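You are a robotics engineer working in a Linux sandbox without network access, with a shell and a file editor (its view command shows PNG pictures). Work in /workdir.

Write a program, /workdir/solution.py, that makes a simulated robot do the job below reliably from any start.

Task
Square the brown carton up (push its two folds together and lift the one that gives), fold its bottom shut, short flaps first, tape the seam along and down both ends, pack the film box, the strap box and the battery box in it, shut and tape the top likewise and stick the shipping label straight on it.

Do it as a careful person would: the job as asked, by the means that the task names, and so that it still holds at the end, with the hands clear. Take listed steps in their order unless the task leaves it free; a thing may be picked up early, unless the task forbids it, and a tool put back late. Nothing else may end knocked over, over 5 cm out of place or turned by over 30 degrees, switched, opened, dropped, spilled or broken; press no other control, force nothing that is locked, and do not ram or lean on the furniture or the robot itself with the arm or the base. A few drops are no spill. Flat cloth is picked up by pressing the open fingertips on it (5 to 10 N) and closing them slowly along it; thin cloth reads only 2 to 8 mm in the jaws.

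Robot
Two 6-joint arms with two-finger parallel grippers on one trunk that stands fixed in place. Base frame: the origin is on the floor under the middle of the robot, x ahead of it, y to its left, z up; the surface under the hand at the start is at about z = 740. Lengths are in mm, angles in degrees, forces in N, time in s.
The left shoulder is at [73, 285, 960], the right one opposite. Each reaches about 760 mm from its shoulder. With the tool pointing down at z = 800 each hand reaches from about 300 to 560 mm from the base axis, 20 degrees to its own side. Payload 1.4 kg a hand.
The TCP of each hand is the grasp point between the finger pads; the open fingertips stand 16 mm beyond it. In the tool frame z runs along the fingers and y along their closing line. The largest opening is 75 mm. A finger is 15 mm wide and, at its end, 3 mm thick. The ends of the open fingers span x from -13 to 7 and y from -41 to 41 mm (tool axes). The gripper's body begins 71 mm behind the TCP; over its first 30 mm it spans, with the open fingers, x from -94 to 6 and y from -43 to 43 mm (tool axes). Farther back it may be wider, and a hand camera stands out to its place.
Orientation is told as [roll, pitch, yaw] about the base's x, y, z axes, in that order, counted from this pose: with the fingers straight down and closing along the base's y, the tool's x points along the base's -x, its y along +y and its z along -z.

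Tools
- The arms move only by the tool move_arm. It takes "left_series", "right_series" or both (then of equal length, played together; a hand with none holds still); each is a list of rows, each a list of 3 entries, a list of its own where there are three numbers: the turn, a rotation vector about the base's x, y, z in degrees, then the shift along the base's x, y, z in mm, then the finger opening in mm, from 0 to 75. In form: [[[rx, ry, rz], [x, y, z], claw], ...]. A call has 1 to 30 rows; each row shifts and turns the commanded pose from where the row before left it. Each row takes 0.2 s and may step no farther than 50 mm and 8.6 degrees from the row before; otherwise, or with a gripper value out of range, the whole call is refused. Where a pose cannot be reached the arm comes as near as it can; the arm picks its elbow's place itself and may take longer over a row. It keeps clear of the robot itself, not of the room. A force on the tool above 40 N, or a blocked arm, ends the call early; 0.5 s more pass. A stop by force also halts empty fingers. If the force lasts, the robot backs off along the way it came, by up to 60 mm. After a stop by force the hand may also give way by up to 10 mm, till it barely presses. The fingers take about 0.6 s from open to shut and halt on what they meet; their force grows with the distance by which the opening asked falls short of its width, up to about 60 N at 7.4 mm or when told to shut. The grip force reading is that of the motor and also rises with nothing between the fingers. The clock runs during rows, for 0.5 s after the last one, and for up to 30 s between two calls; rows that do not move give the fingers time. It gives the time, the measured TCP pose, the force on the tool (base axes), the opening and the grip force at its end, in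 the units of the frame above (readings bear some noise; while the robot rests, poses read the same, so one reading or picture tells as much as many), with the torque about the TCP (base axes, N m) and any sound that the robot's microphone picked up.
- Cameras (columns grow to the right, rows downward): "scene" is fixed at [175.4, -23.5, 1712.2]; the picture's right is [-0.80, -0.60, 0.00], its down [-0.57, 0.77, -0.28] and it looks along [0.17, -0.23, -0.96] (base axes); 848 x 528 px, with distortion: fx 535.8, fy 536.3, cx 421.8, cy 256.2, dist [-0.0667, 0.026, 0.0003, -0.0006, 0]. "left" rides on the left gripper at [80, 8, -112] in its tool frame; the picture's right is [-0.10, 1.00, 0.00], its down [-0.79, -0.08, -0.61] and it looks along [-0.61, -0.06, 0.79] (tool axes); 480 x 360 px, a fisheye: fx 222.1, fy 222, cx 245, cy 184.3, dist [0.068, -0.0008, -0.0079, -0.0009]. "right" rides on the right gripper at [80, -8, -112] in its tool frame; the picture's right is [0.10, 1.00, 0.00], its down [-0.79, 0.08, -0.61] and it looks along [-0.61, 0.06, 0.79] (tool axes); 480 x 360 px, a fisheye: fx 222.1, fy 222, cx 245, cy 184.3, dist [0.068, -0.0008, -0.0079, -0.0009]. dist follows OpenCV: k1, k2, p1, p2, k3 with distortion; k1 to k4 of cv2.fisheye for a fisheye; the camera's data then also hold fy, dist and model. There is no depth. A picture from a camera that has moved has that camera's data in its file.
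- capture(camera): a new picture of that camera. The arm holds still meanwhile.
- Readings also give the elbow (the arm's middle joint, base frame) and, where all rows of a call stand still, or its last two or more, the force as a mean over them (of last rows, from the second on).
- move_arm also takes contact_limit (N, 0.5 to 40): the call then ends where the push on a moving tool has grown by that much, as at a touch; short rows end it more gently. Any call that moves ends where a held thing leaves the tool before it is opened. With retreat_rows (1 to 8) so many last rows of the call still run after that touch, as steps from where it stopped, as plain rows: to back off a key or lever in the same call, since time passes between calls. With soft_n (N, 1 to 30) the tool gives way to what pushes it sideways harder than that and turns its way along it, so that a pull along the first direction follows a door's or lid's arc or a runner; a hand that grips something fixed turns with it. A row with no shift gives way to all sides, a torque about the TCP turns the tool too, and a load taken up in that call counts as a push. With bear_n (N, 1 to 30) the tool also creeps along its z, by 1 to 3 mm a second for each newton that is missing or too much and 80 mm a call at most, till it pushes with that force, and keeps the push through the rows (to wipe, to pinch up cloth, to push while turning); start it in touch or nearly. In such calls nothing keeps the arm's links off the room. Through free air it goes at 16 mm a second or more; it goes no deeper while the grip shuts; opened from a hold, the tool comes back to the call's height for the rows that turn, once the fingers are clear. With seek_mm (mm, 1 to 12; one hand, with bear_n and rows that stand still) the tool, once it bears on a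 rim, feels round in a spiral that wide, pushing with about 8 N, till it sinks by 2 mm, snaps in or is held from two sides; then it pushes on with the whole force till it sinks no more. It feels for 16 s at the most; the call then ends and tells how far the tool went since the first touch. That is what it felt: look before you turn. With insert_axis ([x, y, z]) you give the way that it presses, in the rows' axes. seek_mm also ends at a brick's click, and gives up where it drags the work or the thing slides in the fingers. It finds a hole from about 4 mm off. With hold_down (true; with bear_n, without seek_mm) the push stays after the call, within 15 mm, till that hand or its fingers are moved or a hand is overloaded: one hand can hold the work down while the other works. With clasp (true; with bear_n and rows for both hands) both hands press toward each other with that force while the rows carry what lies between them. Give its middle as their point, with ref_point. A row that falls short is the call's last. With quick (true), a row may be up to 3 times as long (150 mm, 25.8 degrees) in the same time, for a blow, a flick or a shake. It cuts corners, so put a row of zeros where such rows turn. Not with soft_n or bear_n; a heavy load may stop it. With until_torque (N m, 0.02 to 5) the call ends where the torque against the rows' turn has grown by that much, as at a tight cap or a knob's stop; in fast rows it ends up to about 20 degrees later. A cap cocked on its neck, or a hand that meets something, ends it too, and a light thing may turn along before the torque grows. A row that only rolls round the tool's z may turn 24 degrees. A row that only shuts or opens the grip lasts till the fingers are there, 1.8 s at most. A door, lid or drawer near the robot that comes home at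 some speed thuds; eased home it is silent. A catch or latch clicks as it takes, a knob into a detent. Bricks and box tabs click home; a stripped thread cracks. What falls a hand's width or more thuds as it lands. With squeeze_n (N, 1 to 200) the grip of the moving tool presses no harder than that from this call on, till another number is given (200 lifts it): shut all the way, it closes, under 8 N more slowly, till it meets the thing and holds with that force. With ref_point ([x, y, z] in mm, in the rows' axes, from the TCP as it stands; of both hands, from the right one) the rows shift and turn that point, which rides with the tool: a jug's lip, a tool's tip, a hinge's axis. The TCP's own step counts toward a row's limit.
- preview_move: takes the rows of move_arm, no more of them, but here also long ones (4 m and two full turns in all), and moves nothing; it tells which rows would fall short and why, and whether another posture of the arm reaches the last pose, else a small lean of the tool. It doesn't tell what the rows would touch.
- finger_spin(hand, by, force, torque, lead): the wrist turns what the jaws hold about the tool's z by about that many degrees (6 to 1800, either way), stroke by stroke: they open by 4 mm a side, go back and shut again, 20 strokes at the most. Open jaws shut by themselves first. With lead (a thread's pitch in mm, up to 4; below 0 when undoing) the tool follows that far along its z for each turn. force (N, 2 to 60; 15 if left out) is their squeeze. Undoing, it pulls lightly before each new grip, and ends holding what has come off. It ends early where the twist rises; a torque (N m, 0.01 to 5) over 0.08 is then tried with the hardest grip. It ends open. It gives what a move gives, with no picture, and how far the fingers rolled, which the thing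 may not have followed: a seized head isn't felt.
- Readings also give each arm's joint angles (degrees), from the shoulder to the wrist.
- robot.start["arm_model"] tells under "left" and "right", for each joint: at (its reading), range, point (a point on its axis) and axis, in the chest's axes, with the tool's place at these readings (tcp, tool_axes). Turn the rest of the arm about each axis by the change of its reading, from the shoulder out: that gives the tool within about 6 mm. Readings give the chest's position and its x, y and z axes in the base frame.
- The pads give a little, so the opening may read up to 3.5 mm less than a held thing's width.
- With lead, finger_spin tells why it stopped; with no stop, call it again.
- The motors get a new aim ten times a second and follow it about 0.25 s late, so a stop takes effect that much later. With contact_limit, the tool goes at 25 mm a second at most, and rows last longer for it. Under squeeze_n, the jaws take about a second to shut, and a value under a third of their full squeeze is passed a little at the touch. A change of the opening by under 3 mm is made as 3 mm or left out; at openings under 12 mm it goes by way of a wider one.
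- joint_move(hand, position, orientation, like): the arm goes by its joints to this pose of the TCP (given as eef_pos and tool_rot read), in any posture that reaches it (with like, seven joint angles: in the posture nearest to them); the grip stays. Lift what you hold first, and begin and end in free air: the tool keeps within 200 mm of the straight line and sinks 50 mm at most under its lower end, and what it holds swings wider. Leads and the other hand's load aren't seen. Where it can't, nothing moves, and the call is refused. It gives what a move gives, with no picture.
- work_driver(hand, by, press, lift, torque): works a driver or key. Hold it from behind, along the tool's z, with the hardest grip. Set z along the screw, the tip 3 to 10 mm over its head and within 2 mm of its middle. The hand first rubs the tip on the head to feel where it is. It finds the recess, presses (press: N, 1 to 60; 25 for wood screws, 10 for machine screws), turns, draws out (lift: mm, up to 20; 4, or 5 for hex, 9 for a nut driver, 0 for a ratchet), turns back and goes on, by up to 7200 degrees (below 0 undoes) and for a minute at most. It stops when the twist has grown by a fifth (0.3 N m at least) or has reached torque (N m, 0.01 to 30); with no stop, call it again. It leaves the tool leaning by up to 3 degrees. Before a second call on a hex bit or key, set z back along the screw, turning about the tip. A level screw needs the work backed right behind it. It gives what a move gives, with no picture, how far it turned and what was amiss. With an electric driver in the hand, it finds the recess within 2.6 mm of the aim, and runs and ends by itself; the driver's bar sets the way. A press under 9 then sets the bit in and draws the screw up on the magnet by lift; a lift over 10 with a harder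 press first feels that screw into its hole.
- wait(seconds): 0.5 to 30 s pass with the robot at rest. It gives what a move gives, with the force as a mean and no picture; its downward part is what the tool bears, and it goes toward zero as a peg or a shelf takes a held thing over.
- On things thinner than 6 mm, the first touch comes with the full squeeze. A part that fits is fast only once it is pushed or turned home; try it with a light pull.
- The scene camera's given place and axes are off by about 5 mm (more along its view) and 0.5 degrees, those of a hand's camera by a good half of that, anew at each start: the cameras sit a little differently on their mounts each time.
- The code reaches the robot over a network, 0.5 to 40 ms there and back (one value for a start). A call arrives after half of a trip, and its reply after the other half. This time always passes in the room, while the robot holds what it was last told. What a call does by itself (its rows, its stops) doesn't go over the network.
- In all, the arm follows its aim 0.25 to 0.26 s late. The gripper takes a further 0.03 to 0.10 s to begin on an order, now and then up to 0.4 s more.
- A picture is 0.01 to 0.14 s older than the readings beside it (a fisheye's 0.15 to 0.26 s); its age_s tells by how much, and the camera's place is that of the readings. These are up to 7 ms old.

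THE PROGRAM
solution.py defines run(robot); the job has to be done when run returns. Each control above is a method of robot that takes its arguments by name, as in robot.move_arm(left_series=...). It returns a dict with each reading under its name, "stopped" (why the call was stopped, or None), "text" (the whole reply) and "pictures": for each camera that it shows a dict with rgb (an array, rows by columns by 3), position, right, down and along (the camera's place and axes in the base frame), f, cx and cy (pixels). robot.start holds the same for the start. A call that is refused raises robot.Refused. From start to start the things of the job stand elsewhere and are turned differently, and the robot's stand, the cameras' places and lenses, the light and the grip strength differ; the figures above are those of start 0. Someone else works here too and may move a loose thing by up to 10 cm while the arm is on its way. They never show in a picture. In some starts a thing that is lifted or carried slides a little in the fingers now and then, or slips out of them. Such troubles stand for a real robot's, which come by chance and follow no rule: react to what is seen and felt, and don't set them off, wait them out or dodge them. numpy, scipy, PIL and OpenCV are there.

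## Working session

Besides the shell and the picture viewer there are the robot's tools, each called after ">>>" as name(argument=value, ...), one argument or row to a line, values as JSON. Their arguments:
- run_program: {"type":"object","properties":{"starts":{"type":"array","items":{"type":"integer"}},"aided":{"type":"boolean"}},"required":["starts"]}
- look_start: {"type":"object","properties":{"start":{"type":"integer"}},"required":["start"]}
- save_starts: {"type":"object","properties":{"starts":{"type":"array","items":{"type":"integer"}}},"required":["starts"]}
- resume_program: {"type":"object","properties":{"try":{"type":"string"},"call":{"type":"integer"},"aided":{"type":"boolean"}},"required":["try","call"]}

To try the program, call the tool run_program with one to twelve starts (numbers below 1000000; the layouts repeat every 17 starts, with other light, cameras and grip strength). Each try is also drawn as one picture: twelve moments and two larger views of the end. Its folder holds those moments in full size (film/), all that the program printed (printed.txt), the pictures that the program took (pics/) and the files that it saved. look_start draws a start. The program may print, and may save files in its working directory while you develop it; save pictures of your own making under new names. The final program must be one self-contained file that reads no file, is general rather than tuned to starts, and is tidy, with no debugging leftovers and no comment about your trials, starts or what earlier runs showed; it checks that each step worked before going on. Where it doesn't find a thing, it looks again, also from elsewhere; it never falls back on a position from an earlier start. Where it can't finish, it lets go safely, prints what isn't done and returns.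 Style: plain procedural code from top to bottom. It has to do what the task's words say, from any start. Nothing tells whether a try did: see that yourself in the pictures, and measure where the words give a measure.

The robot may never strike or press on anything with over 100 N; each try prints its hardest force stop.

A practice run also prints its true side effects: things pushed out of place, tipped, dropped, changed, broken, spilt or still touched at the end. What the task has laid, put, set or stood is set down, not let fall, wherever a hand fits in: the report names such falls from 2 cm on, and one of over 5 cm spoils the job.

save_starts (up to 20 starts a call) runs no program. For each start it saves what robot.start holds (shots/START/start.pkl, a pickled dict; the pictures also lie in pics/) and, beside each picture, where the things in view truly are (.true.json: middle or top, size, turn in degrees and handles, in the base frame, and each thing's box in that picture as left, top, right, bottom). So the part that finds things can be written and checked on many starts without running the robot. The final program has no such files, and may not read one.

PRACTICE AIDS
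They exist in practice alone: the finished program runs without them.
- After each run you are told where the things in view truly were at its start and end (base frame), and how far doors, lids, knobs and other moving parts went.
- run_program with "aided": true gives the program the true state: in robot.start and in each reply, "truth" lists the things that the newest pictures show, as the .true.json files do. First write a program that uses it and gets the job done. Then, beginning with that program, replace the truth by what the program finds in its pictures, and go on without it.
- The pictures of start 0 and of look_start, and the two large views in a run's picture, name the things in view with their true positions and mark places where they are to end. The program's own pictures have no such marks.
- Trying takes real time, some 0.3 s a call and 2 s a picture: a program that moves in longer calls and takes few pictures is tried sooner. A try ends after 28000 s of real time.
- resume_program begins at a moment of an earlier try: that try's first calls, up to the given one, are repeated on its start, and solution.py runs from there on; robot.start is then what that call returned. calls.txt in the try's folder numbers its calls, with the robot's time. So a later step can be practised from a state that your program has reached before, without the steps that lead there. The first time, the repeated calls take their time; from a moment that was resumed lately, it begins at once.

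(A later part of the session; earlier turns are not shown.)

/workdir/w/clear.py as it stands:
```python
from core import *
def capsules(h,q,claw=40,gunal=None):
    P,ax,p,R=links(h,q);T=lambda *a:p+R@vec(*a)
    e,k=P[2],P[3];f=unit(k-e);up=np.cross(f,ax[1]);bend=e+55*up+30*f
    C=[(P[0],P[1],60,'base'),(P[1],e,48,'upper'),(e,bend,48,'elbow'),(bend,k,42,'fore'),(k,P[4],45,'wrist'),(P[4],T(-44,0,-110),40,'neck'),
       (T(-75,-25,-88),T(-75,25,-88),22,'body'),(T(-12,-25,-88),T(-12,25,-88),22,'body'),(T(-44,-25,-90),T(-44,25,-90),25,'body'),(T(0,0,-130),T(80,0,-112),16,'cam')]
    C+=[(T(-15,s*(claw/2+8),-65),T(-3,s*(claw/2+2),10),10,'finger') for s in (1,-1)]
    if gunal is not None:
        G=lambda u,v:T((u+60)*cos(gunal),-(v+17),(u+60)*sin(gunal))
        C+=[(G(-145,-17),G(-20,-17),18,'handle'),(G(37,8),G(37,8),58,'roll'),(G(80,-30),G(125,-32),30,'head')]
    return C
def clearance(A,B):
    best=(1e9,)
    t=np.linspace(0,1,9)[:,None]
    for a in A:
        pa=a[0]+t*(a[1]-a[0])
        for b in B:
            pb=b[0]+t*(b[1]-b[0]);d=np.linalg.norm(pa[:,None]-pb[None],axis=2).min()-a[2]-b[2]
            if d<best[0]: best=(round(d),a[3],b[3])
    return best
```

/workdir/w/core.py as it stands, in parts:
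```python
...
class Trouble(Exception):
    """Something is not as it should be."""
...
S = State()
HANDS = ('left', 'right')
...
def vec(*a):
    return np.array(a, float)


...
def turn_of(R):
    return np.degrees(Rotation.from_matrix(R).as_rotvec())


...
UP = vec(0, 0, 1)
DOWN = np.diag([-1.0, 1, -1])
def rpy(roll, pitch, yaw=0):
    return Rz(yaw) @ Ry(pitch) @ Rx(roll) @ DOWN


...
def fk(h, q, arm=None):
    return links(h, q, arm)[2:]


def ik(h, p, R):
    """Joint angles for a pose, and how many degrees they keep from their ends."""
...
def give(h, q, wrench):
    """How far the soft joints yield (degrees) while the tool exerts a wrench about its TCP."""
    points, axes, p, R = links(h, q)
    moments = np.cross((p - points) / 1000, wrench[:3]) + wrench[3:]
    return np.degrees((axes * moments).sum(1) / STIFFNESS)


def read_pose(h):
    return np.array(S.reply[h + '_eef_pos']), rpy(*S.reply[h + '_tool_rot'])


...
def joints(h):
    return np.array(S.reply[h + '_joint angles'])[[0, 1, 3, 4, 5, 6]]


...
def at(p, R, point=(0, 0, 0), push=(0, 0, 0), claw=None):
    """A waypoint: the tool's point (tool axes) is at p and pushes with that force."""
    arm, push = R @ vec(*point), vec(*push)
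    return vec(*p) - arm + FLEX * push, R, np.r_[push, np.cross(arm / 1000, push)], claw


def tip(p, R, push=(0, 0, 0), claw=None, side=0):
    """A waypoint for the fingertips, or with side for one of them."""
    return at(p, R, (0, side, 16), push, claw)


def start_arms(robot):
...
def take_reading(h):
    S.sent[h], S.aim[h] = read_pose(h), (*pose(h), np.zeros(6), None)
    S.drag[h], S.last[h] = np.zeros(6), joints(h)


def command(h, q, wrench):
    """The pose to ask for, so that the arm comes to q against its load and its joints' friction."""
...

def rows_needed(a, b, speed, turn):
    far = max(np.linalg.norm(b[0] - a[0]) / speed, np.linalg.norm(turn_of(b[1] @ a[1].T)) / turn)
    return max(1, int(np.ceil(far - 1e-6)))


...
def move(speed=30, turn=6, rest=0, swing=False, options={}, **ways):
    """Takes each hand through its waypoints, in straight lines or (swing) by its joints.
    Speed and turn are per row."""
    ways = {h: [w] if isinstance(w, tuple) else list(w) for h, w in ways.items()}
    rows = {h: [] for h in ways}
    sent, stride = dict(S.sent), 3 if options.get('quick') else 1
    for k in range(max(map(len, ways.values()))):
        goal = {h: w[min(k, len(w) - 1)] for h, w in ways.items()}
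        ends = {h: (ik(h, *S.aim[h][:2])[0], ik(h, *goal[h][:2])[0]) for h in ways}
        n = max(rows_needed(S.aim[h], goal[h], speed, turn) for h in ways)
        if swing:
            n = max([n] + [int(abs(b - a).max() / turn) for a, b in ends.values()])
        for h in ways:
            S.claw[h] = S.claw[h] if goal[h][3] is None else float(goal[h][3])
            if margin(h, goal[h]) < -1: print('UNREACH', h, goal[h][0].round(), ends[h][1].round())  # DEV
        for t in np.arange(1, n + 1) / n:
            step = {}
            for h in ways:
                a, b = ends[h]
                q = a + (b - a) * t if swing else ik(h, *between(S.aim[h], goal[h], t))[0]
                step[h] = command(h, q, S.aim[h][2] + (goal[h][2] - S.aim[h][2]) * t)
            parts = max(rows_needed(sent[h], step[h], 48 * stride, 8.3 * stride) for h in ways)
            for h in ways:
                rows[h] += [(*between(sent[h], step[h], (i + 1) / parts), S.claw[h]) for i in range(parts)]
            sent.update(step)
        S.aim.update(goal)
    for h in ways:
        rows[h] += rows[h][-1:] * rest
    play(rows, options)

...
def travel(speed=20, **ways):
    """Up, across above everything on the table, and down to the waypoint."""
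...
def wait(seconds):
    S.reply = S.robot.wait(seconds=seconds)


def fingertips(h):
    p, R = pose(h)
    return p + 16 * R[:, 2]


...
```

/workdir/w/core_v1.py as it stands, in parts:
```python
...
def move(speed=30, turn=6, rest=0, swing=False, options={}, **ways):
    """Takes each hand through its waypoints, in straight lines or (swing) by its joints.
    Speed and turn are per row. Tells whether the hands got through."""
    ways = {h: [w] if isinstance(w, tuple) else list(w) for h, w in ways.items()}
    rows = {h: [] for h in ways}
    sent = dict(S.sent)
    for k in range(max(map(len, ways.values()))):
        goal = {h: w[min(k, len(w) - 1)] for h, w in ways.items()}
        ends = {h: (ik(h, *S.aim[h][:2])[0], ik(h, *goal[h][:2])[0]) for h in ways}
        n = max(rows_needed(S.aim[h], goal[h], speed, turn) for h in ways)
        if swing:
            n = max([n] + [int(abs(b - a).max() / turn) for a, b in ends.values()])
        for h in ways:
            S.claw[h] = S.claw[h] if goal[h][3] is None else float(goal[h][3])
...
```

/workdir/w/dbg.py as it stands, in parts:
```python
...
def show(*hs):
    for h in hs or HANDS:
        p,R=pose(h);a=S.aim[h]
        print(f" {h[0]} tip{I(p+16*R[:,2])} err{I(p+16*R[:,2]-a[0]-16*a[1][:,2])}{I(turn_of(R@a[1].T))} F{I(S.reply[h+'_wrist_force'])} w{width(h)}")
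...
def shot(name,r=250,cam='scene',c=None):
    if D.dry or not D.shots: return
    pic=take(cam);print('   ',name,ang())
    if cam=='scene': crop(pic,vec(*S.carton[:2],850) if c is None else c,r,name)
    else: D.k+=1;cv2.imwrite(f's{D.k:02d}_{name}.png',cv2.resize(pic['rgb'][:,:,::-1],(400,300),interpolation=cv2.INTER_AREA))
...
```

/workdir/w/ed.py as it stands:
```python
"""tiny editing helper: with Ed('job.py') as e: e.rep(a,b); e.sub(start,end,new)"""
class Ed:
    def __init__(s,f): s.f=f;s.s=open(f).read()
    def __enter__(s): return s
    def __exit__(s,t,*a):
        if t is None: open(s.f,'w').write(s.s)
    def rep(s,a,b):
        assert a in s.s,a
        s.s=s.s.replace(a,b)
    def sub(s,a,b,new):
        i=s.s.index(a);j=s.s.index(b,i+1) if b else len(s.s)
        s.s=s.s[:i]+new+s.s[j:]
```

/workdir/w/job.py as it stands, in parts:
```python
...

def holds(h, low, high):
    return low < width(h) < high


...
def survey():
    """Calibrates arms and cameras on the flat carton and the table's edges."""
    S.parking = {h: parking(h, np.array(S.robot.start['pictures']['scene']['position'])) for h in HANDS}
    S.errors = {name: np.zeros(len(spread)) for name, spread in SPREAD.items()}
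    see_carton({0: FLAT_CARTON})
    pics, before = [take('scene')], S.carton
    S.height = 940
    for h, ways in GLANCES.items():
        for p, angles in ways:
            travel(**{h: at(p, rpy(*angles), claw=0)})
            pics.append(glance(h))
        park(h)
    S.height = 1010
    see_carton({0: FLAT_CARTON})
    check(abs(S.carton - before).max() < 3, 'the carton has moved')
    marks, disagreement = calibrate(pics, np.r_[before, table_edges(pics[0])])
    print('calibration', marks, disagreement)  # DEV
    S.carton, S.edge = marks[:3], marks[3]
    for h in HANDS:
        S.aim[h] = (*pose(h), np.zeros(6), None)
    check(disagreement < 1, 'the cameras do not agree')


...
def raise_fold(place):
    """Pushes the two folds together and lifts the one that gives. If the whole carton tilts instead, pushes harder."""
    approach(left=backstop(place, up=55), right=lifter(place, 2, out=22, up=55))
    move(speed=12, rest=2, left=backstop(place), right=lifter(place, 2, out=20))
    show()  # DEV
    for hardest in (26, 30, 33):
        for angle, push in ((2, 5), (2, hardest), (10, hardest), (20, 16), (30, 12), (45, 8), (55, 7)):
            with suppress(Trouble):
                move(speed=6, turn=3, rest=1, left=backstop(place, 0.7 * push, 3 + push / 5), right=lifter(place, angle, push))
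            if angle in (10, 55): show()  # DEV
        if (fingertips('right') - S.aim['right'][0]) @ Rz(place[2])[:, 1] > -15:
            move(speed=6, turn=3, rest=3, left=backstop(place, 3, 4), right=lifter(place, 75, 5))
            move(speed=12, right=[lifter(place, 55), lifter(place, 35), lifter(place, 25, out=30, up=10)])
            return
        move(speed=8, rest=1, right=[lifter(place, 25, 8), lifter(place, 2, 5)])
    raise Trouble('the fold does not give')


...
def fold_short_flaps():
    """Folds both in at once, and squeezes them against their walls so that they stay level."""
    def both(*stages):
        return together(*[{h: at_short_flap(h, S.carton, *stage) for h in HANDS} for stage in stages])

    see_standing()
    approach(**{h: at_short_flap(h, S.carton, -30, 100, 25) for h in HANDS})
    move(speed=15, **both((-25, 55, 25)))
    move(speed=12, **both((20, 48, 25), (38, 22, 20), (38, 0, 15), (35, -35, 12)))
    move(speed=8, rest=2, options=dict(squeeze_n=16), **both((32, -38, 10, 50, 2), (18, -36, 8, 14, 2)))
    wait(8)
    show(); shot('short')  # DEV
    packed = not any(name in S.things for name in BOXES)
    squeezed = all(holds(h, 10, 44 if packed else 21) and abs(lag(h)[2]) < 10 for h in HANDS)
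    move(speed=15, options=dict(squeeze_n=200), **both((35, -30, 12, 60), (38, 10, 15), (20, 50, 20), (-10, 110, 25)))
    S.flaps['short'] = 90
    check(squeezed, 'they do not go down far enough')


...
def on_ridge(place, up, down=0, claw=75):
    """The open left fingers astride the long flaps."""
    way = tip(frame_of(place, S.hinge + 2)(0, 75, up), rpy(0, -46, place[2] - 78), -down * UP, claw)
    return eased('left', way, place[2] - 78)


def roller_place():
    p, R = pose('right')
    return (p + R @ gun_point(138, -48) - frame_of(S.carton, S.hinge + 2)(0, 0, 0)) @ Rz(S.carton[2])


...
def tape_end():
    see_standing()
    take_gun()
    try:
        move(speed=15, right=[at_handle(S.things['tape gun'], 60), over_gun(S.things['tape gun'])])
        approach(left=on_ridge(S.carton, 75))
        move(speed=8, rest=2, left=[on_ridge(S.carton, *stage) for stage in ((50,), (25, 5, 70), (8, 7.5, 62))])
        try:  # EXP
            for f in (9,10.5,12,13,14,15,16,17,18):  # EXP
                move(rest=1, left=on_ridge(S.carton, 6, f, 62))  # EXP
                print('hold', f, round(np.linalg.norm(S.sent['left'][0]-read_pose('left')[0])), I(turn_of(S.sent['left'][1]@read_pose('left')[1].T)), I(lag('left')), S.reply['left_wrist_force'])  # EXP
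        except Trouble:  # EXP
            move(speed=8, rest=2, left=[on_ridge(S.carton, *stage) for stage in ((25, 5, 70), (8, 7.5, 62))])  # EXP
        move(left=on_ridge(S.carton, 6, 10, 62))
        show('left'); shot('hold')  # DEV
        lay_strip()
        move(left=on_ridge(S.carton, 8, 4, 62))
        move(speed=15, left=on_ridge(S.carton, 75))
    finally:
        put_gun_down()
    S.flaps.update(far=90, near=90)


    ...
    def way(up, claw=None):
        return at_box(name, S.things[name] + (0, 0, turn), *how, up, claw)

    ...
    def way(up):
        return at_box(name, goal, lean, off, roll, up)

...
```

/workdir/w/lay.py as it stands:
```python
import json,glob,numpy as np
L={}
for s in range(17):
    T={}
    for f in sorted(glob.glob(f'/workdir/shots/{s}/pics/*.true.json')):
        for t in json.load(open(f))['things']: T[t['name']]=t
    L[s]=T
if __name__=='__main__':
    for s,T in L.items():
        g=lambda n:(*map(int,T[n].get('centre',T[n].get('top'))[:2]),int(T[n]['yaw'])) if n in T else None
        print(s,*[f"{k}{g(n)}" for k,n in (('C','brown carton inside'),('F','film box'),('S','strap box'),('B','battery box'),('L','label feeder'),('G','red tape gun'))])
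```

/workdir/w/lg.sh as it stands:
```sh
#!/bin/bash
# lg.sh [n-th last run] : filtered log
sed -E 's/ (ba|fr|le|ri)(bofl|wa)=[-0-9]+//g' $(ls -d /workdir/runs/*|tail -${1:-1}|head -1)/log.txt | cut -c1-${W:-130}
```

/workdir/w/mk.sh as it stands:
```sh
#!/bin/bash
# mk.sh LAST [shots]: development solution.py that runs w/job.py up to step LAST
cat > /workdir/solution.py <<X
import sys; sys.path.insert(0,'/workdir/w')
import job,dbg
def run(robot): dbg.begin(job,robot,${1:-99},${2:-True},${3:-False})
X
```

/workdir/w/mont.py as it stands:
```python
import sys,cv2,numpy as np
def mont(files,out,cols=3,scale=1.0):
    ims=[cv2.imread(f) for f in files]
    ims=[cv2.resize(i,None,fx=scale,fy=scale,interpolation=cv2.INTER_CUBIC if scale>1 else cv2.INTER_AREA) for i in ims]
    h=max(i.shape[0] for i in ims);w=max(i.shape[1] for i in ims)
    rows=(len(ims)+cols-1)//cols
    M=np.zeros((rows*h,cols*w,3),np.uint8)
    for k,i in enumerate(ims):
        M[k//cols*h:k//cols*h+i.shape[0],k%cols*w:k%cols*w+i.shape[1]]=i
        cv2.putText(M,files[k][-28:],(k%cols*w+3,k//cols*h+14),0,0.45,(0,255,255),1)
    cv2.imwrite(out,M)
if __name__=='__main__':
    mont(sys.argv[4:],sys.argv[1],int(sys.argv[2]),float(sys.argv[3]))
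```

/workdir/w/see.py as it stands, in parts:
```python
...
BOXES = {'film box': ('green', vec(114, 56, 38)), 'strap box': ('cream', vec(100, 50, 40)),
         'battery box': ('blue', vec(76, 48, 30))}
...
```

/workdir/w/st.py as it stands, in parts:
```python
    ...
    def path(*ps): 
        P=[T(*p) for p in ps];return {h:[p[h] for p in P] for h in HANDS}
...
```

```bash
cd /workdir; grep -l -i "blocked" runs/*/log.txt | tr '\n' ' '; echo; for f in $(grep -l -i "blocked" runs/07*/log.txt); do echo $f; grep -B2 -A2 -i blocked $f | cut -c1-140 | head -12; done; sed -E 's/ (ba|fr|le|ri)(bofl|wa)=[-0-9]+//g' runs/075_start24/log.txt | cut -c1-120 | sed -n 1,40p | grep -A12 "squaring place"
```

```text
runs/006_start15/log.txt runs/009_start15/log.txt runs/028_start15/log.txt runs/037_start15/log.txt runs/038_start15/log.txt runs/039_start15/log.txt runs/040_start15/log.txt runs/052_start15/log.txt runs/060_start15/log.txt runs/073_start29/log.txt runs/075_start29/log.txt runs/077_start24/log.txt runs/081_start24/log.txt runs/082_start24/log.txt runs/083_start24/log.txt 
runs/073_start29/log.txt
 l tip[447 -132 739] err[-7 18 -1][5 1 0] F[-8 8 12] w0.0
 r tip[377 -544 753] err[4 0 12][-1 -1 0] F[0 0 2] w0.0
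STOP stopped in row 7 (left hand): the arm was blocked (hand on something outside); the commanded pose is now the measured one
 l tip[444 -151 743] err[0 0 0][0 0 0] F[0 2 2] w0.0
 r tip[382 -506 783] err[0 0 0][0 0 0] F[-1 -3 0] w0.0
runs/075_start29/log.txt
 l tip[468 -161 747] err[5 -2 6][0 -1 0] F[-5 4 3] w0.0
 r tip[388 -549 742] err[0 2 -1][0 -1 1] F[1 -1 3] w0.0
STOP row 5 (left hand): the arm was blocked (hand on something outside)
Trying to square the carton up: an arm was stopped on its way.
END t 161.2 calls 87
runs/077_start24/log.txt
  see tape gun right [418 -514 11] q0.62  true [414 -516 769] 10.0
 r tip[362 -541 749] err[-5 0 -4][0 1 -1] F[-2 0 3] w21.8
STOP row 15 (left hand): the arm was blocked (hand on something outside)
STOP row 1 (right hand): the force on the tool passed its limit at 40 N 
Trying to tape one end of the bottom: an arm was stopped on its way.
squaring place [ 445. -110.    0.]
 r tip[460 -180 751] err[13 4 5][1 -3 0] F[-8 -4 11] w74.6
  see carton scene [463 -115 1] q0.97 0  [462 -115 742] -90.0 0
 r tip[446 -183 751] err[2 2 5][1 -1 1] F[8 0 12] w74.8
  see carton scene [449 -116 0] q0.97 0  [449 -116 742] -91.0 0
 l tip[430 8 740] err[-4 4 -1][1 1 1] F[-2 3 6] w0.0
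 r tip[431 -392 739] err[-3 3 -4][0 0 1] F[1 -1 2] w0.0
 l tip[429 0 743] err[-5 3 3][-1 1 0] F[-5 27 2] w0.0
 r tip[429 -351 764] err[-5 13 -7][4 0 1] F[2 -28 -1] w0.0
    open  [451 -100 749] -91.0 4
 l tip[430 6 740] err[-4 4 0][0 1 0] F[0 6 9] w0.0
 r tip[432 -335 867] err[-2 -26 -1][-5 0 -2] F[-1 -13 0] w0.0
    open  [451 -95 780] -91.0 20
```

```bash
cd /workdir/w; cat > ../solution.py <<'E'
import sys; sys.path.insert(0,'/workdir/w')
from core import *
import core
np.set_printoptions(precision=1,suppress=True,linewidth=200)
def I(a): return '['+' '.join(str(int(round(x))) for x in a)+']'
def lag(h): return fingertips(h) - S.aim[h][0] - 16 * S.aim[h][1][:, 2]
def resync(h):
    p,R=S.sent[h]
    ang=Rotation.from_matrix(R@DOWN.T).as_euler('xyz',degrees=True)
    S.reply=S.robot.joint_move(hand=h,position=p.tolist(),orientation=ang.tolist(),like=S.reply[h+'_joint angles'])
def run(robot):
    sys.stdout=open('log.txt','w',buffering=1)
    start_arms(robot);S.height=900
    travel(left=at((350,330,1000),rpy(0,-20,0)))
    first=True
    for h,p,R in (('right',(350,-250,751),rpy(0,0)),('right',(490,-300,751),rpy(0,-10)),('right',(450,-250,751),rpy(0,-46)),('right',(420,-200,751),rpy(46,-10)),('left',(420,-100,751),rpy(0,-46,-78))):
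        if h=='left': travel(right=at((350,-500,1000),rpy(0,-20,0)))
        travel(**{h:tip(vec(*p)+40*UP,R,claw=0)})
        move(speed=8,rest=2,**{h:tip(p,R)})
        try:
            for f in np.arange(4,36,1.5):
                move(rest=1,**{h:tip(p,R,-f*UP)})
                last=f'{h} {p} f{f} lag {np.linalg.norm(S.sent[h][0]-read_pose(h)[0]):.0f} rot {np.linalg.norm(turn_of(S.sent[h][1]@read_pose(h)[1].T)):.1f} dq{I(S.last[h]-joints(h))} err{I(lag(h))} F{I(S.reply[h+"_wrist_force"])}'
        except Trouble: pass
        print(last)
        move(speed=15,rest=3,**{h:tip(vec(*p)+140*UP,R)})
        a=lag(h)
        t=S.reply['time'];resync(h)
        b=lag(h)
        if first: print(S.reply['text'][:200]);first=False
        move(speed=15,rest=3,**{h:[tip(vec(*p)+100*UP,R),tip(vec(*p)+140*UP,R)]})
        print('  lag before',I(a),'after joint_move',I(b),'after move',I(lag(h)),round(S.reply['time']-t,1))
E
```

```text
(no output)
```

>>> run_program(
  starts=[24],
  aided=true,
)

```text
start 24: the program ran to its end; ended at 133 s after 107 calls; force stops 2, the hardest at 44 N; side effects: none; picture: runs/084_start24/film.png
truly, at the start (base frame, mm): brown carton middle [391.0, -138.0, 742.0], turned -86.0 degrees; film box middle [529.0, 60.0, 759.0], turned 175.0 degrees; brown carton inside top [346.0, -141.0, 818.0], turned -86.0 degrees; strap box middle [367.0, 78.0, 760.0], turned 55.0 degrees; battery box middle [363.0, 308.0, 755.0], turned 100.0 degrees; shipping label middle [500.0, 229.0, 815.0], turned -72.0 degrees; brown carton front bottom flap middle [302.0, -144.0, 742.0], turned to 0.0 degrees (shut 90.0, open 0.0); brown carton left wall middle [388.0, -103.0, 748.0], turned to 2.0 degrees (shut 90.0, open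 0.0); brown carton left bottom flap middle [304.0, -109.0, 748.0], turned to 0.0 degrees (shut 90.0, open 0.0); brown carton back wall middle [401.0, -288.0, 751.0], turned to 178.0 degrees (shut 90.0, open 0.0); brown carton back bottom flap middle [313.0, -294.0, 751.0], turned to 0.0 degrees (shut 90.0, open 0.0); brown carton left top flap middle [473.0, -97.0, 748.0], turned to 0.0 degrees (shut 90.0, open 0.0); brown carton front top flap middle [480.0, -132.0, 742.0], turned to 0.0 degrees (shut 90.0, open 0.0); brown carton back top flap middle [490.0, -281.0, 751.0], turned to 0.0 degrees (shut 90.0, open 0.0); red tape gun middle [414.0, -516.0, 769.0], turned 10.0 degrees; carton leaflet middle [739.0, -114.0, 873.0], turned -79.0 degrees
truly, at the end (base frame, mm): brown carton middle [390.0, -141.0, 742.0], turned -86.0 degrees; film box middle [529.0, 60.0, 759.0], turned 175.0 degrees; brown carton inside top [345.0, -144.0, 818.0], turned -86.0 degrees; strap box middle [367.0, 78.0, 760.0], turned 55.0 degrees; battery box middle [363.0, 308.0, 755.0], turned 100.0 degrees; shipping label middle [500.0, 229.0, 815.0], turned -72.0 degrees; brown carton left wall middle [387.0, -106.0, 748.0], turned to 2.0 degrees (shut 90.0, open 0.0); brown carton left top flap middle [472.0, -100.0, 748.0], turned to 0.0 degrees (shut 90.0, open 0.0); brown carton front top flap middle [478.0, -135.0, 742.0], turned to 0.1 degrees (shut 90.0, open 0.0); brown carton left bottom flap middle [302.0, -111.0, 748.0], turned to -0.1 degrees (shut 90.0, open 0.0); brown carton front bottom flap middle [301.0, -147.0, 742.0], turned to 0.4 degrees (shut 90.0, open 0.0); brown carton back wall middle [400.0, -290.0, 751.0], turned to 178.0 degrees (shut 90.0, open 0.0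); red tape gun middle [414.0, -516.0, 769.0], turned 10.0 degrees; brown carton back top flap middle [488.0, -284.0, 751.0], turned to 0.3 degrees (shut 90.0, open 0.0); brown carton back bottom flap middle [311.0, -296.0, 751.0], turned to 0.4 degrees (shut 90.0, open 0.0); brown carton right wall middle [402.0, -325.0, 744.0], turned to 2.0 degrees (shut 90.0, open 0.0)
truly, parts that move: brown carton front bottom flap turns from 90 (shut) to 0 (open) degrees: 0 at the start, 0 to 0.4 on the way, 0.4 at the end; brown carton left wall turns from 90 (shut) to 0 (open) degrees: 2 at the start, 2 to 2 on the way, 2 at the end; brown carton left bottom flap turns from 90 (shut) to 0 (open) degrees: 0 at the start, -0.1 to 0 on the way, -0.1 at the end; brown carton back wall turns from 90 (shut) to 0 (open) degrees: 178 at the start, 178 to 178 on the way, 178 at the end; brown carton back bottom flap turns from 90 (shut) to 0 (open) degrees: 0 at the start, 0 to 0.4 on the way, 0.4 at the end; brown carton left top flap turns from 90 (shut) to 0 (open) degrees: 0 at the start, 0 to 0 on the way, 0 at the end; brown carton front top flap turns from 90 (shut) to 0 (open) degrees: 0 at the start, 0 to 0.1 on the way, 0.1 at the end; brown carton back top flap turns from 90 (shut) to 0 (open) degrees: 0 at the start, 0 to 0.4 on the way, 0.3 at the end
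```

```bash
cd /workdir/w; W=220 ./lg.sh
```

```text
STOP row 2 (right hand): the force on the tool passed its limit at 44 N 
right (350, -250, 751) f28.0 lag 53 rot 1.6 dq[0 7 2 -10 0 1] err[-9 -4 7] F[-2 1 39]
time: 26.4
left_eef_pos: [350.2, 326.1, 1000.6]
left_tool_rot: [-0.9, -20.3, 0.6]
left_wrist_force: [0.7, -0.5, 0.3]
left_torque: [-0.02, 0.0, 0.0]
left_width: 75.0
left_grasp_force: 0.0
left_joint an
  lag before [-7 -1 -4] after joint_move [-2 1 -1] after move [-2 2 1] 3.1
STOP row 2 (right hand): the arm was blocked (hand on something outside)
right (490, -300, 751) f28.0 lag 100 rot 12.4 dq[0 9 3 -1 1 0] err[-9 1 1] F[-2 2 34]
  lag before [-9 -1 -8] after joint_move [-3 0 -3] after move [-2 -1 -3] 3.1
STOP row 2 (right hand): the arm was blocked (hand on something outside)
right (450, -250, 751) f14.5 lag 112 rot 21.7 dq[0 3 2 13 -1 -1] err[-6 3 -5] F[-1 -1 16]
  lag before [-9 -4 -2] after joint_move [-4 -3 4] after move [1 -3 1] 3.0
STOP row 2 (right hand): the force on the tool passed its limit at 41 N 
right (420, -200, 751) f31.0 lag 126 rot 25.5 dq[1 8 2 -6 24 -5] err[-8 0 6] F[-3 0 39]
  lag before [-8 -3 -8] after joint_move [-1 -3 -3] after move [-1 -2 -3] 3.1
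STOP row 2 (left hand): the arm was blocked (hand on something outside)
left (420, -100, 751) f16.0 lag 142 rot 22.7 dq[-1 7 3 9 0 2] err[-4 8 -1] F[-1 -2 23]
  lag before [-6 5 -14] after joint_move [-6 2 -8] after move [-3 1 -4] 3.0
```

```bash
cd /workdir/w; python3 - <<'E'
from ed import *
with Ed('core.py') as e:
    e.rep("""            for h in HANDS:
                take_reading(h)
            raise Trouble('an arm was stopped on its way')
""","""            for h in HANDS:
                start_afresh(h)
            raise Trouble('an arm was stopped on its way')
""")
    e.rep("""def rows_needed(a, b""",'''def start_afresh(h):
    """After a stop the commanded pose is not known exactly, so it is set anew to where the hand is."""
    take_reading(h)
    p, R = command(h, joints(h), np.zeros(6))
    angles = Rotation.from_matrix(R @ DOWN).as_euler('xyz', degrees=True)
    with suppress(S.robot.Refused):
        S.reply = S.robot.joint_move(hand=h, position=p.tolist(), orientation=angles.tolist(), like=S.reply[h + '_joint angles'])
        S.sent[h] = (p, R)


def softness(h, way, direction):
    """By how many mm the hand gives for each newton with which it pushes."""
    q = ik(h, *way[:2])[0]
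    return np.linalg.norm(fk(h, q + give(h, q, np.r_[direction, 0, 0, 0]))[0] - fk(h, q)[0])


def rows_needed(a, b''')
    e.rep("sent, stride = dict(S.sent), 3 if options.get('quick') else 1","sent = dict(S.sent)")
    e.rep("48 * stride, 8.3 * stride","48, 8.3")
with Ed('job.py') as e:
    e.sub("        move(speed=8, rest=2, left=[on_ridge(S.carton, *stage) for stage in ((50,), (25, 5, 70), (8, 7.5, 62))])\n        try:  # EXP","        show('left'); shot('hold')",
"""        hold_shut()
""")
    e.rep("""        move(left=on_ridge(S.carton, 8, 4, 62))
        move(speed=15, left=on_ridge(S.carton, 75))
""","""        move(speed=15, left=[on_ridge(S.carton, 8, 4, 62), on_ridge(S.carton, 75)])
""")
    e.rep("""def roller_place():""",'''def hold_shut():
    """Presses the long flaps down, as firmly as the soft arm allows, so that the carton cannot slide either."""
    soft = softness('left', on_ridge(S.carton, 6), UP)
    first = min(75 / soft, 10)
    move(speed=8, rest=2, left=[on_ridge(S.carton, *stage) for stage in ((50,), (25, 5, 70), (6, first, 62))])
    move(left=on_ridge(S.carton, 6, first + min(38 / soft, 4.5), 62))
    print('   soft', round(soft, 1), round(np.linalg.norm(S.sent['left'][0] - read_pose('left')[0])))  # DEV


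def roller_place():''')
E
grep -n EXP job.py; ./mk.sh 99 True True
```

```text
(no output)
```

>>> resume_program(
  try="081_start24",
  call=484,
  aided=true,
)

```text
start 24: the program ran to its end; ended at 1060 s after 29 calls; force stops 0; side effects: none; picture: runs/085_start24/film.png
truly, at the start (base frame, mm): brown carton middle [391.0, -138.0, 742.0], turned -86.0 degrees; film box middle [529.0, 60.0, 759.0], turned 175.0 degrees; brown carton inside top [346.0, -141.0, 818.0], turned -86.0 degrees; strap box middle [367.0, 78.0, 760.0], turned 55.0 degrees; battery box middle [363.0, 308.0, 755.0], turned 100.0 degrees; shipping label middle [500.0, 229.0, 815.0], turned -72.0 degrees; brown carton front bottom flap middle [302.0, -144.0, 742.0], turned to 0.0 degrees (shut 90.0, open 0.0); brown carton left wall middle [388.0, -103.0, 748.0], turned to 2.0 degrees (shut 90.0, open 0.0); brown carton left bottom flap middle [304.0, -109.0, 748.0], turned to 0.0 degrees (shut 90.0, open 0.0); brown carton back wall middle [401.0, -288.0, 751.0], turned to 178.0 degrees (shut 90.0, open 0.0); brown carton back bottom flap middle [313.0, -294.0, 751.0], turned to 0.0 degrees (shut 90.0, open 0.0); brown carton left top flap middle [473.0, -97.0, 748.0], turned to 0.0 degrees (shut 90.0, open 0.0); brown carton front top flap middle [480.0, -132.0, 742.0], turned to 0.0 degrees (shut 90.0, open 0.0); brown carton back top flap middle [490.0, -281.0, 751.0], turned to 0.0 degrees (shut 90.0, open 0.0); red tape gun middle [414.0, -516.0, 769.0], turned 10.0 degrees; carton leaflet middle [739.0, -114.0, 873.0], turned -79.0 degrees
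truly, at the end (base frame, mm): brown carton middle [341.0, -189.0, 792.0], turned 96.0 degrees; film box middle [448.0, -185.0, 766.0], turned 96.0 degrees; shipping label middle [500.0, 229.0, 815.0], turned -72.0 degrees
truly, parts that move: brown carton front bottom flap turns from 90 (shut) to 0 (open) degrees: 0 at the start, 0 to 90.1 on the way, 90 at the end; brown carton left wall turns from 90 (shut) to 0 (open) degrees: 2 at the start, 2 to 88.8 on the way, 88.8 at the end; brown carton left bottom flap turns from 90 (shut) to 0 (open) degrees: 0 at the start, 0 to 89.7 on the way, 89.7 at the end; brown carton back wall turns from 90 (shut) to 0 (open) degrees: 178 at the start, 91.2 to 178 on the way, 91.2 at the end; brown carton back bottom flap turns from 90 (shut) to 0 (open) degrees: 0 at the start, 0 to 0 on the way, 0 at the end; brown carton left top flap turns from 90 (shut) to 0 (open) degrees: 0 at the start, 0 to 89.6 on the way, 87.8 at the end; brown carton front top flap turns from 90 (shut) to 0 (open) degrees: 0 at the start, 0 to 88.3 on the way, 49.3 at the end; brown carton back top flap turns from 90 (shut) to 0 (open) degrees: 0 at the start, 0 to 85.8 on the way, 49.3 at the end
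```

```bash
cd /workdir/w; W=160 ./lg.sh
```

```text
== step 20 call 484 t 1004.3
  see carton scene [420 -180 5] q0.83 standing  [342 -189 792] 95.0 90
  see tape gun right [410 -501 17] q0.70  true [407 -502 769] 16.0
 r tip[356 -533 750] err[-6 1 -4][0 1 0] F[-2 1 4] w21.8
STOP row 2 (left hand): the arm was blocked (hand on something outside)
Trying to tape one end of the top: an arm was stopped on its way.
END t 1059.8 calls 513
```

```bash
cd /workdir/w; cat > ../solution.py <<'E'
import sys; sys.path.insert(0,'/workdir/w')
from core import *
import core
np.set_printoptions(precision=1,suppress=True,linewidth=200)
def I(a): return '['+' '.join(str(int(round(x))) for x in a)+']'
def lag(h): return fingertips(h) - S.aim[h][0] - 16 * S.aim[h][1][:, 2]
def st(n,h='left'): print(f'{n} t{S.reply["time"]} lag {np.linalg.norm(S.sent[h][0]-read_pose(h)[0]):.0f} err{I(lag(h))} F{I(S.reply[h+"_wrist_force"])}',[l[:150] for l in S.reply['text'].split('\n') if not l.startswith(('left_','right_','time','chest'))][:2])
def run(robot):
    sys.stdout=open('log.txt','w',buffering=1)
    start_arms(robot);S.height=900
    travel(right=at((350,-500,1000),rpy(0,-20,0)))
    h='left';R=rpy(0,-46,-78)
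    for p,opt,rest in (((420,-100,751),dict(bear_n=14,insert_axis=[0,0,-1]),0),((420,-100,751),dict(bear_n=14,insert_axis=[0,0,-1],hold_down=True),2),((420,-230,751),dict(bear_n=14,insert_axis=[0,0,-1],hold_down=True),2),((420,-230,751),dict(bear_n=14,hold_down=True),2)):
        travel(**{h:tip(vec(*p)+40*UP,R,claw=62)})
        move(speed=8,rest=2,**{h:tip(p,R)})
        soft=softness(h,tip(p,R),UP);print('soft',soft,opt)
        try:
            move(rest=1,**{h:tip(p,R,-70/soft*UP)});st('pre')
            move(rest=rest,options=opt,**{h:tip(p,R,-14*UP)});st('bear')
            move(rest=5,right=at((350,-500,1010+len(opt)),rpy(0,-20,0)));st('right')
            wait(5);st('wait')
            move(**{h:tip(p,R,-4*UP)});st('release')
        except (Trouble,robot.Refused) as e: print(e)
        move(speed=15,rest=3,**{h:tip(vec(*p)+140*UP,R)});st('up')
        start_afresh(h)
E
```

```text
(no output)
```

>>> run_program(
  starts=[24],
)

```text
start 24: the program ran to its end; ended at 67 s after 38 calls; force stops 0; side effects: none; picture: runs/086_start24/film.png
truly, at the start (base frame, mm): brown carton middle [391.0, -138.0, 742.0], turned -86.0 degrees; film box middle [529.0, 60.0, 759.0], turned 175.0 degrees; brown carton inside top [346.0, -141.0, 818.0], turned -86.0 degrees; strap box middle [367.0, 78.0, 760.0], turned 55.0 degrees; battery box middle [363.0, 308.0, 755.0], turned 100.0 degrees; shipping label middle [500.0, 229.0, 815.0], turned -72.0 degrees; brown carton front bottom flap middle [302.0, -144.0, 742.0], turned to 0.0 degrees (shut 90.0, open 0.0); brown carton left wall middle [388.0, -103.0, 748.0], turned to 2.0 degrees (shut 90.0, open 0.0); brown carton left bottom flap middle [304.0, -109.0, 748.0], turned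 to 0.0 degrees (shut 90.0, open 0.0); brown carton back wall middle [401.0, -288.0, 751.0], turned to 178.0 degrees (shut 90.0, open 0.0); brown carton back bottom flap middle [313.0, -294.0, 751.0], turned to 0.0 degrees (shut 90.0, open 0.0); brown carton left top flap middle [473.0, -97.0, 748.0], turned to 0.0 degrees (shut 90.0, open 0.0); brown carton front top flap middle [480.0, -132.0, 742.0], turned to 0.0 degrees (shut 90.0, open 0.0); brown carton back top flap middle [490.0, -281.0, 751.0], turned to 0.0 degrees (shut 90.0, open 0.0); red tape gun middle [414.0, -516.0, 769.0], turned 10.0 degrees; carton leaflet middle [739.0, -114.0, 873.0], turned -79.0 degrees
truly, at the end (base frame, mm): brown carton middle [388.0, -136.0, 742.0], turned -85.0 degrees; film box middle [529.0, 60.0, 759.0], turned 175.0 degrees; brown carton inside top [344.0, -140.0, 818.0], turned -85.0 degrees; strap box middle [361.0, 84.0, 760.0], turned 55.0 degrees; battery box middle [363.0, 308.0, 755.0], turned 100.0 degrees; shipping label middle [500.0, 229.0, 815.0], turned -72.0 degrees; brown carton back wall middle [401.0, -286.0, 751.0], turned to 178.0 degrees (shut 90.0, open 0.0); brown carton back top flap middle [489.0, -279.0, 751.0], turned to 0.0 degrees (shut 90.0, open 0.0); brown carton right wall middle [404.0, -321.0, 744.0], turned to 2.0 degrees (shut 90.0, open 0.0); brown carton front top flap middle [477.0, -129.0, 742.0], turned to 0.0 degrees (shut 90.0, open 0.0); brown carton left wall middle [386.0, -101.0, 748.0], turned to 2.0 degrees (shut 90.0, open 0.0); brown carton back bottom flap middle [312.0, -293.0, 751.0], turned to 0.0 degrees (shut 90.0, open 0.0); brown carton left top flap middle [470.0, -94.0, 748.0], turned to 0.0 degrees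 (shut 90.0, open 0.0); brown carton front bottom flap middle [300.0, -144.0, 742.0], turned to 0.0 degrees (shut 90.0, open 0.0); brown carton right bottom flap middle [319.0, -328.0, 744.0], turned to -0.0 degrees (shut 90.0, open 0.0); brown carton left bottom flap middle [301.0, -108.0, 748.0], turned to 0.0 degrees (shut 90.0, open 0.0)
truly, parts that move: brown carton front bottom flap turns from 90 (shut) to 0 (open) degrees: 0 at the start, 0 to 0 on the way, 0 at the end; brown carton left wall turns from 90 (shut) to 0 (open) degrees: 2 at the start, 2 to 2 on the way, 2 at the end; brown carton left bottom flap turns from 90 (shut) to 0 (open) degrees: 0 at the start, 0 to 0 on the way, 0 at the end; brown carton back wall turns from 90 (shut) to 0 (open) degrees: 178 at the start, 178 to 178 on the way, 178 at the end; brown carton back bottom flap turns from 90 (shut) to 0 (open) degrees: 0 at the start, 0 to 0 on the way, 0 at the end; brown carton left top flap turns from 90 (shut) to 0 (open) degrees: 0 at the start, 0 to 0 on the way, 0 at the end; brown carton front top flap turns from 90 (shut) to 0 (open) degrees: 0 at the start, 0 to 0 on the way, 0 at the end; brown carton back top flap turns from 90 (shut) to 0 (open) degrees: 0 at the start, 0 to 0 on the way, 0 at the end
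```

```bash
cd /workdir/w; W=260 ./lg.sh
```

```text
soft 7.7974474474437 {'bear_n': 14, 'insert_axis': [0, 0, -1]}
pre t11.9 lag 95 err[0 3 4] F[2 -3 16] ["left joints allow a turn about the tool's z of: [90.0, -150.0]"]
bear t12.6 lag 130 err[-3 7 0] F[2 -4 22] ["left joints allow a turn about the tool's z of: [90.0, -150.0]"]
right t14.3 lag 130 err[-2 6 1] F[0 -1 22] ["right joints allow a turn about the tool's z of: [160.0, -80.0]"]
wait t19.8 lag 130 err[-3 7 1] F[0 -2 22] []
release t20.9 lag 13 err[0 2 3] F[-2 1 7] ["left joints allow a turn about the tool's z of: [90.0, -150.0]"]
up t24.1 lag 20 err[-7 -2 -4] F[0 -1 -3] ["left joints allow a turn about the tool's z of: [90.0, -150.0]"]
soft 7.7974474474437 {'bear_n': 14, 'insert_axis': [0, 0, -1], 'hold_down': True}
pre t30.3 lag 93 err[1 8 1] F[1 -3 16] ["left joints allow a turn about the tool's z of: [90.0, -150.0]"]
bear t31.4 lag 127 err[-3 12 -1] F[1 -4 19] ["left joints allow a turn about the tool's z of: [90.0, -150.0]"]
right t33.1 lag 126 err[-2 12 0] F[3 -6 18] ["right joints allow a turn about the tool's z of: [160.0, -80.0]"]
wait t38.7 lag 126 err[-2 12 0] F[3 -6 18] []
release t39.8 lag 10 err[1 6 4] F[-2 0 0] ["left joints allow a turn about the tool's z of: [90.0, -150.0]"]
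up t42.9 lag 10 err[-3 2 8] F[0 1 -4] ["left joints allow a turn about the tool's z of: [90.0, -150.0]"]
soft 9.739914189404207 {'bear_n': 14, 'insert_axis': [0, 0, -1], 'hold_down': True}
STOP row 3 (left hand): the arm was blocked (hand on something outside)
an arm was stopped on its way
up t54.8 lag 29 err[-2 4 -14] F[0 1 -3] ["left joints allow a turn about the tool's z of: [100.0, -140.0]", 'stops so far: 1']
soft 9.739914189404207 {'bear_n': 14, 'hold_down': True}
STOP row 3 (left hand): the arm was blocked (hand on something outside)
an arm was stopped on its way
up t66.7 lag 29 err[-1 3 -15] F[0 -1 -3] ["left joints allow a turn about the tool's z of: [100.0, -140.0]", 'stops so far: 2']
```

```bash
cd /workdir/w; python3 - <<'E'
from ed import *
with Ed('job.py') as e:
    e.sub("def hold_shut():","def roller_place():",'''def hold_shut():
    """Presses the long flaps down so firmly that the carton cannot slide, or as firmly as the soft arm will."""
    soft, enough = softness('left', on_ridge(S.carton, 6), UP), 9 if packed() else 14
    for most in (108, 76):
        with suppress(Trouble):
            move(speed=8, rest=2, left=[on_ridge(S.carton, *stage) for stage in ((50,), (25, 5, 70), (6, 72 / soft, 62))])
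            move(left=on_ridge(S.carton, 6, min(most / soft, enough), 62))
            print('   soft', round(soft, 1), most, round(np.linalg.norm(S.sent['left'][0] - read_pose('left')[0])))  # DEV
            return
    raise Trouble('the flaps cannot be held shut')


''')
    e.rep("""        move(speed=15, left=[on_ridge(S.carton, 8, 4, 62), on_ridge(S.carton, 75)])
""","""        with suppress(Trouble):
            move(left=on_ridge(S.carton, 8, 4, 62))
        move(speed=15, left=on_ridge(S.carton, 75))
""")
    e.rep("""    packed = not any(name in S.things for name in BOXES)
""","")
    e.rep("44 if packed else 21","44 if packed() else 21")
    e.rep("def holds(h, low, high):","""def packed():
    return not any(name in S.things for name in BOXES)


def holds(h, low, high):""")
E
./mk.sh 99 True True
```

```text
(no output)
```

>>> resume_program(
  try="081_start24",
  call=484,
  aided=true,
)

```text
start 24: the program ran to its end; ended at 1138 s after 60 calls; force stops 0; side effects: none; picture: runs/087_start24/film.png
truly, at the start (base frame, mm): brown carton middle [391.0, -138.0, 742.0], turned -86.0 degrees; film box middle [529.0, 60.0, 759.0], turned 175.0 degrees; brown carton inside top [346.0, -141.0, 818.0], turned -86.0 degrees; strap box middle [367.0, 78.0, 760.0], turned 55.0 degrees; battery box middle [363.0, 308.0, 755.0], turned 100.0 degrees; shipping label middle [500.0, 229.0, 815.0], turned -72.0 degrees; brown carton front bottom flap middle [302.0, -144.0, 742.0], turned to 0.0 degrees (shut 90.0, open 0.0); brown carton left wall middle [388.0, -103.0, 748.0], turned to 2.0 degrees (shut 90.0, open 0.0); brown carton left bottom flap middle [304.0, -109.0, 748.0], turned to 0.0 degrees (shut 90.0, open 0.0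); brown carton back wall middle [401.0, -288.0, 751.0], turned to 178.0 degrees (shut 90.0, open 0.0); brown carton back bottom flap middle [313.0, -294.0, 751.0], turned to 0.0 degrees (shut 90.0, open 0.0); brown carton left top flap middle [473.0, -97.0, 748.0], turned to 0.0 degrees (shut 90.0, open 0.0); brown carton front top flap middle [480.0, -132.0, 742.0], turned to 0.0 degrees (shut 90.0, open 0.0); brown carton back top flap middle [490.0, -281.0, 751.0], turned to 0.0 degrees (shut 90.0, open 0.0); red tape gun middle [414.0, -516.0, 769.0], turned 10.0 degrees; carton leaflet middle [739.0, -114.0, 873.0], turned -79.0 degrees
truly, at the end (base frame, mm): brown carton middle [397.0, -100.0, 792.0], turned 4.0 degrees; shipping label middle [500.0, 229.0, 815.0], turned -72.0 degrees
truly, parts that move: brown carton front bottom flap turns from 90 (shut) to 0 (open) degrees: 0 at the start, 0 to 90.1 on the way, 90 at the end; brown carton left wall turns from 90 (shut) to 0 (open) degrees: 2 at the start, 2 to 88.8 on the way, 88.8 at the end; brown carton left bottom flap turns from 90 (shut) to 0 (open) degrees: 0 at the start, 0 to 89.7 on the way, 89.7 at the end; brown carton back wall turns from 90 (shut) to 0 (open) degrees: 178 at the start, 91.2 to 178 on the way, 91.2 at the end; brown carton back bottom flap turns from 90 (shut) to 0 (open) degrees: 0 at the start, 0 to 0 on the way, 0 at the end; brown carton left top flap turns from 90 (shut) to 0 (open) degrees: 0 at the start, 0 to 90 on the way, 89.9 at the end; brown carton front top flap turns from 90 (shut) to 0 (open) degrees: 0 at the start, 0 to 90.3 on the way, 90.2 at the end; brown carton back top flap turns from 90 (shut) to 0 (open) degrees: 0 at the start, 0 to 90.1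 on the way, 90 at the end
```

```bash
cd /workdir/w; W=160 ./lg.sh
```

```text
== step 20 call 484 t 1004.3
  see carton scene [420 -180 5] q0.83 standing  [342 -189 792] 95.0 90
  see tape gun right [410 -501 17] q0.70  true [407 -502 769] 16.0
 r tip[356 -533 751] err[-6 1 -3][0 0 0] F[-1 0 5] w21.8
   soft 7.9 108 76
 l tip[412 -102 847] err[-2 3 -4][1 -1 0] F[0 -1 12] w62.0
    hold  batofl=85 frtofl=87 letofl=90 ritofl=95 [342 -189 792] 95.0 90
 roller [-7 -105 -37] [4 -8 -4] 21.8 1 left [-1 3 -4]
 roller [-1 -100 9] [0 -3 -8] 21.8 2 left [-1 3 -4]
 roller [6 -78 37] [-1 0 -9] 21.8 2 left [-2 3 -6]
 roller [-4 -65 15] [4 0 4] 21.8 3 left [-4 3 -6]
 roller [0 45 16] [-2 -4 0] 21.8 5 left [-5 3 -7]
    taped  batofl=90 frtofl=90 letofl=90 ritofl=95 [337 -167 792] 94.0 90
heard ['heard: rip', 'heard: rip', 'heard: snap, rip', 'heard: rip, rip', 'heard: snap']
== step 21 call 518 t 1079.9
  see carton scene [415 -159 4] q0.78 standing  [337 -167 792] 94.0 90
 l tip[516 -98 815] err[-2 3 2][0 -1 0] F[-9 6 1] w0.0
 r tip[337 -267 812] err[-5 -1 -1][0 0 0] F[5 -2 0] w0.0
    spun  batofl=90 frtofl=90 letofl=90 ritofl=95 [397 -100 792] 4.0 90
  see carton scene [404 -177 -85] q0.80 standing  [397 -100 792] 4.0 90
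== step 22 call 530 t 1112.2
  see carton scene [404 -177 -86] q0.80 standing  [397 -100 792] 4.0 90
STOP ["left hand out of reach, approached as far as the arm can: row 4 (row 4: the arm would meet the robot's body; short by 12.0 mm and 0.0 degrees)"]
Trying to turn its other end to the tape gun: an arm was stopped on its way.
END t 1137.7 calls 544
```

```bash
cd /workdir/w; cat dry.py | head -90; python3 mont.py a.png 4 0.8 $(ls ../runs/087_start24/s0[2-6]*.png)
```

```text
"""dry run of job.py on an ideal robot with ideal sight. usage: dry.py [layouts]"""
import sys,os,io,pickle;sys.path.insert(0,'/workdir/w')
import job,dbg,core;from job import *
from lib import R2rpy
from lay import L
from clear import capsules,clearance
import traceback
os.makedirs('/tmp/dry',exist_ok=True);os.chdir('/tmp/dry')
GUN=pickle.load(open('/workdir/w/gun.pkl','rb'))
class Robot:
    Refused=ValueError
    def __init__(s,k): s.start=pickle.load(open(f'/workdir/shots/{k}/start.pkl','rb'));s.r=dict(s.start);s.P={h:(np.array(s.r[h+'_eef_pos']),rpy(*s.r[h+'_tool_rot'])) for h in HANDS}
    def rep(s): return dict(s.r,stopped=None,text='heard: rip')
    def move_arm(s,**k):
        for h in HANDS:
            if h+'_series' in k:
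                rows=k[h+'_series'];assert 0<len(rows)<=30
                for a,b,c in rows: assert np.linalg.norm(a)<=8.6*(3 if k.get('quick') else 1) and np.linalg.norm(b)<=50*(3 if k.get('quick') else 1) and 0<=c<=75,(a,b,c)
                p,R=S.aim[h][:2];q=ik(h,p,R)[0];s.r[h+'_eef_pos']=p.tolist();s.r[h+'_tool_rot']=R2rpy(R).tolist();s.r[h+'_width']=rows[-1][2];s.r[h+'_joint angles']=np.insert(q,2,0).tolist()
        for i in range(len(rows)):
            for h in HANDS:
                if h+'_series' in k: a,b,c=k[h+'_series'][i];s.P[h]=(s.P[h][0]+b,turned(a)@s.P[h][1])
            if np.linalg.norm(s.P['left'][0]-s.P['right'][0])<450 and (i%2 or i==len(rows)-1):
                g=clearance(*[capsules(h,ik(h,*s.P[h])[0],S.claw[h]) for h in HANDS])
                if g[0]<int(os.environ.get('G',45)):
                    f=[f for f in traceback.extract_stack() if f.filename.endswith('job.py')][-1];print('GAP',f.name+':'+str(f.lineno),*g)
        for h in HANDS:
            d=np.linalg.norm(s.P[h][0]-S.aim[h][0])
            if h+'_series' in k and len(rows)<30 and d>int(os.environ.get('LAG',999)):
                f=[f for f in traceback.extract_stack() if f.filename.endswith('job.py')][-1];print('GAP',f.name+':'+str(f.lineno)+h[0],-round(d),'lag','')
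        s.r['time']+=.5+.2*len(rows);return s.rep()
    def wait(s,seconds): s.r['time']+=seconds;return s.rep()
def survey():
    T=L[K];c=T['brown carton inside'];S.errors={};S.parking={h:(100*SIDE[h],260) for h in HANDS}
    S.carton=np.r_[(vec(*c['top'])+Rz(c['yaw']+90)@vec(45,0,0))[:2],c['yaw']+90];S.edge=GUN[K][0]-214
    S.things={n:vec(*T[n]['centre'][:2],T[n]['yaw']) for n in BOXES};S.things['tape gun']=vec(*GUN[K],10)
    t=T['shipping label'];S.things['label']=vec(*t['centre'][:2],t['yaw']+90);park();S.gun_home=S.things['tape gun']
def see_carton(shapes):
    park();f=sys._getframe(1);n=f.f_code.co_name
    if n=='square_up': return 0 if S.claw['right']==75 else 90
    if len(shapes)==2: N[n]=N.get(n,-1)+1;return list(shapes)[N[n]%2]
    return list(shapes)[0]
N={}
job.STEPS[0]=('',survey);job.STEPS[1]=('',park);job.see_carton=see_carton;job.find=lambda *n:(park(),n==('tape gun',) and S.things.update({'tape gun':S.gun_home}) if S.claw['right']==60 and N.setdefault('g',[]).append(1) is None and len(N['g'])%2==0 else 0);job.still_there=lambda h,n:True;job.show=lambda *a:0
job.approach=travel;job.is_packed=lambda n:True;import itertools;C=itertools.count(2,2);job.unwound=lambda:next(C)
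for n in ('holds','label_lies'): setattr(job,n,lambda *a,**k:True)
dbg.D.dry=True;out=sys.stdout
for K in map(int,sys.argv[1:]) if sys.argv[1:] else range(17):
    try: dbg.begin(job,Robot(K))
    finally: sys.stdout=out
    step='';o=[];cnt={};G={}
    for l in open('log.txt'):
        l=l.strip()
        if l.startswith('=='): step=l.split()[2]
        elif l.startswith('UNREACH'):
            k=(step,l.split()[1]);cnt[k]=cnt.get(k,0)+1
            if cnt[k]==1: o.append('\n     '+step+l[7:])
        elif l.startswith('GAP'):
            w=l.split();k=(step,w[1]);G[k]=min(G.get(k,(99,)),(int(w[2]),w[3],w[-1]))
        elif not l.startswith(tuple(os.environ.get('X','heard,clasp,direct,relay,END,roller,The').split(','))): o.append(l[:90])
    print(K,*o[:int(os.environ.get('N',14))],*[f'\n     GAP {k[0]} {k[1]} {g[0]} {g[1]}/{g[2]}' for k,g in G.items() if int(k[0])<17 or int(k[0])>23 or not os.environ.get('B')])
```

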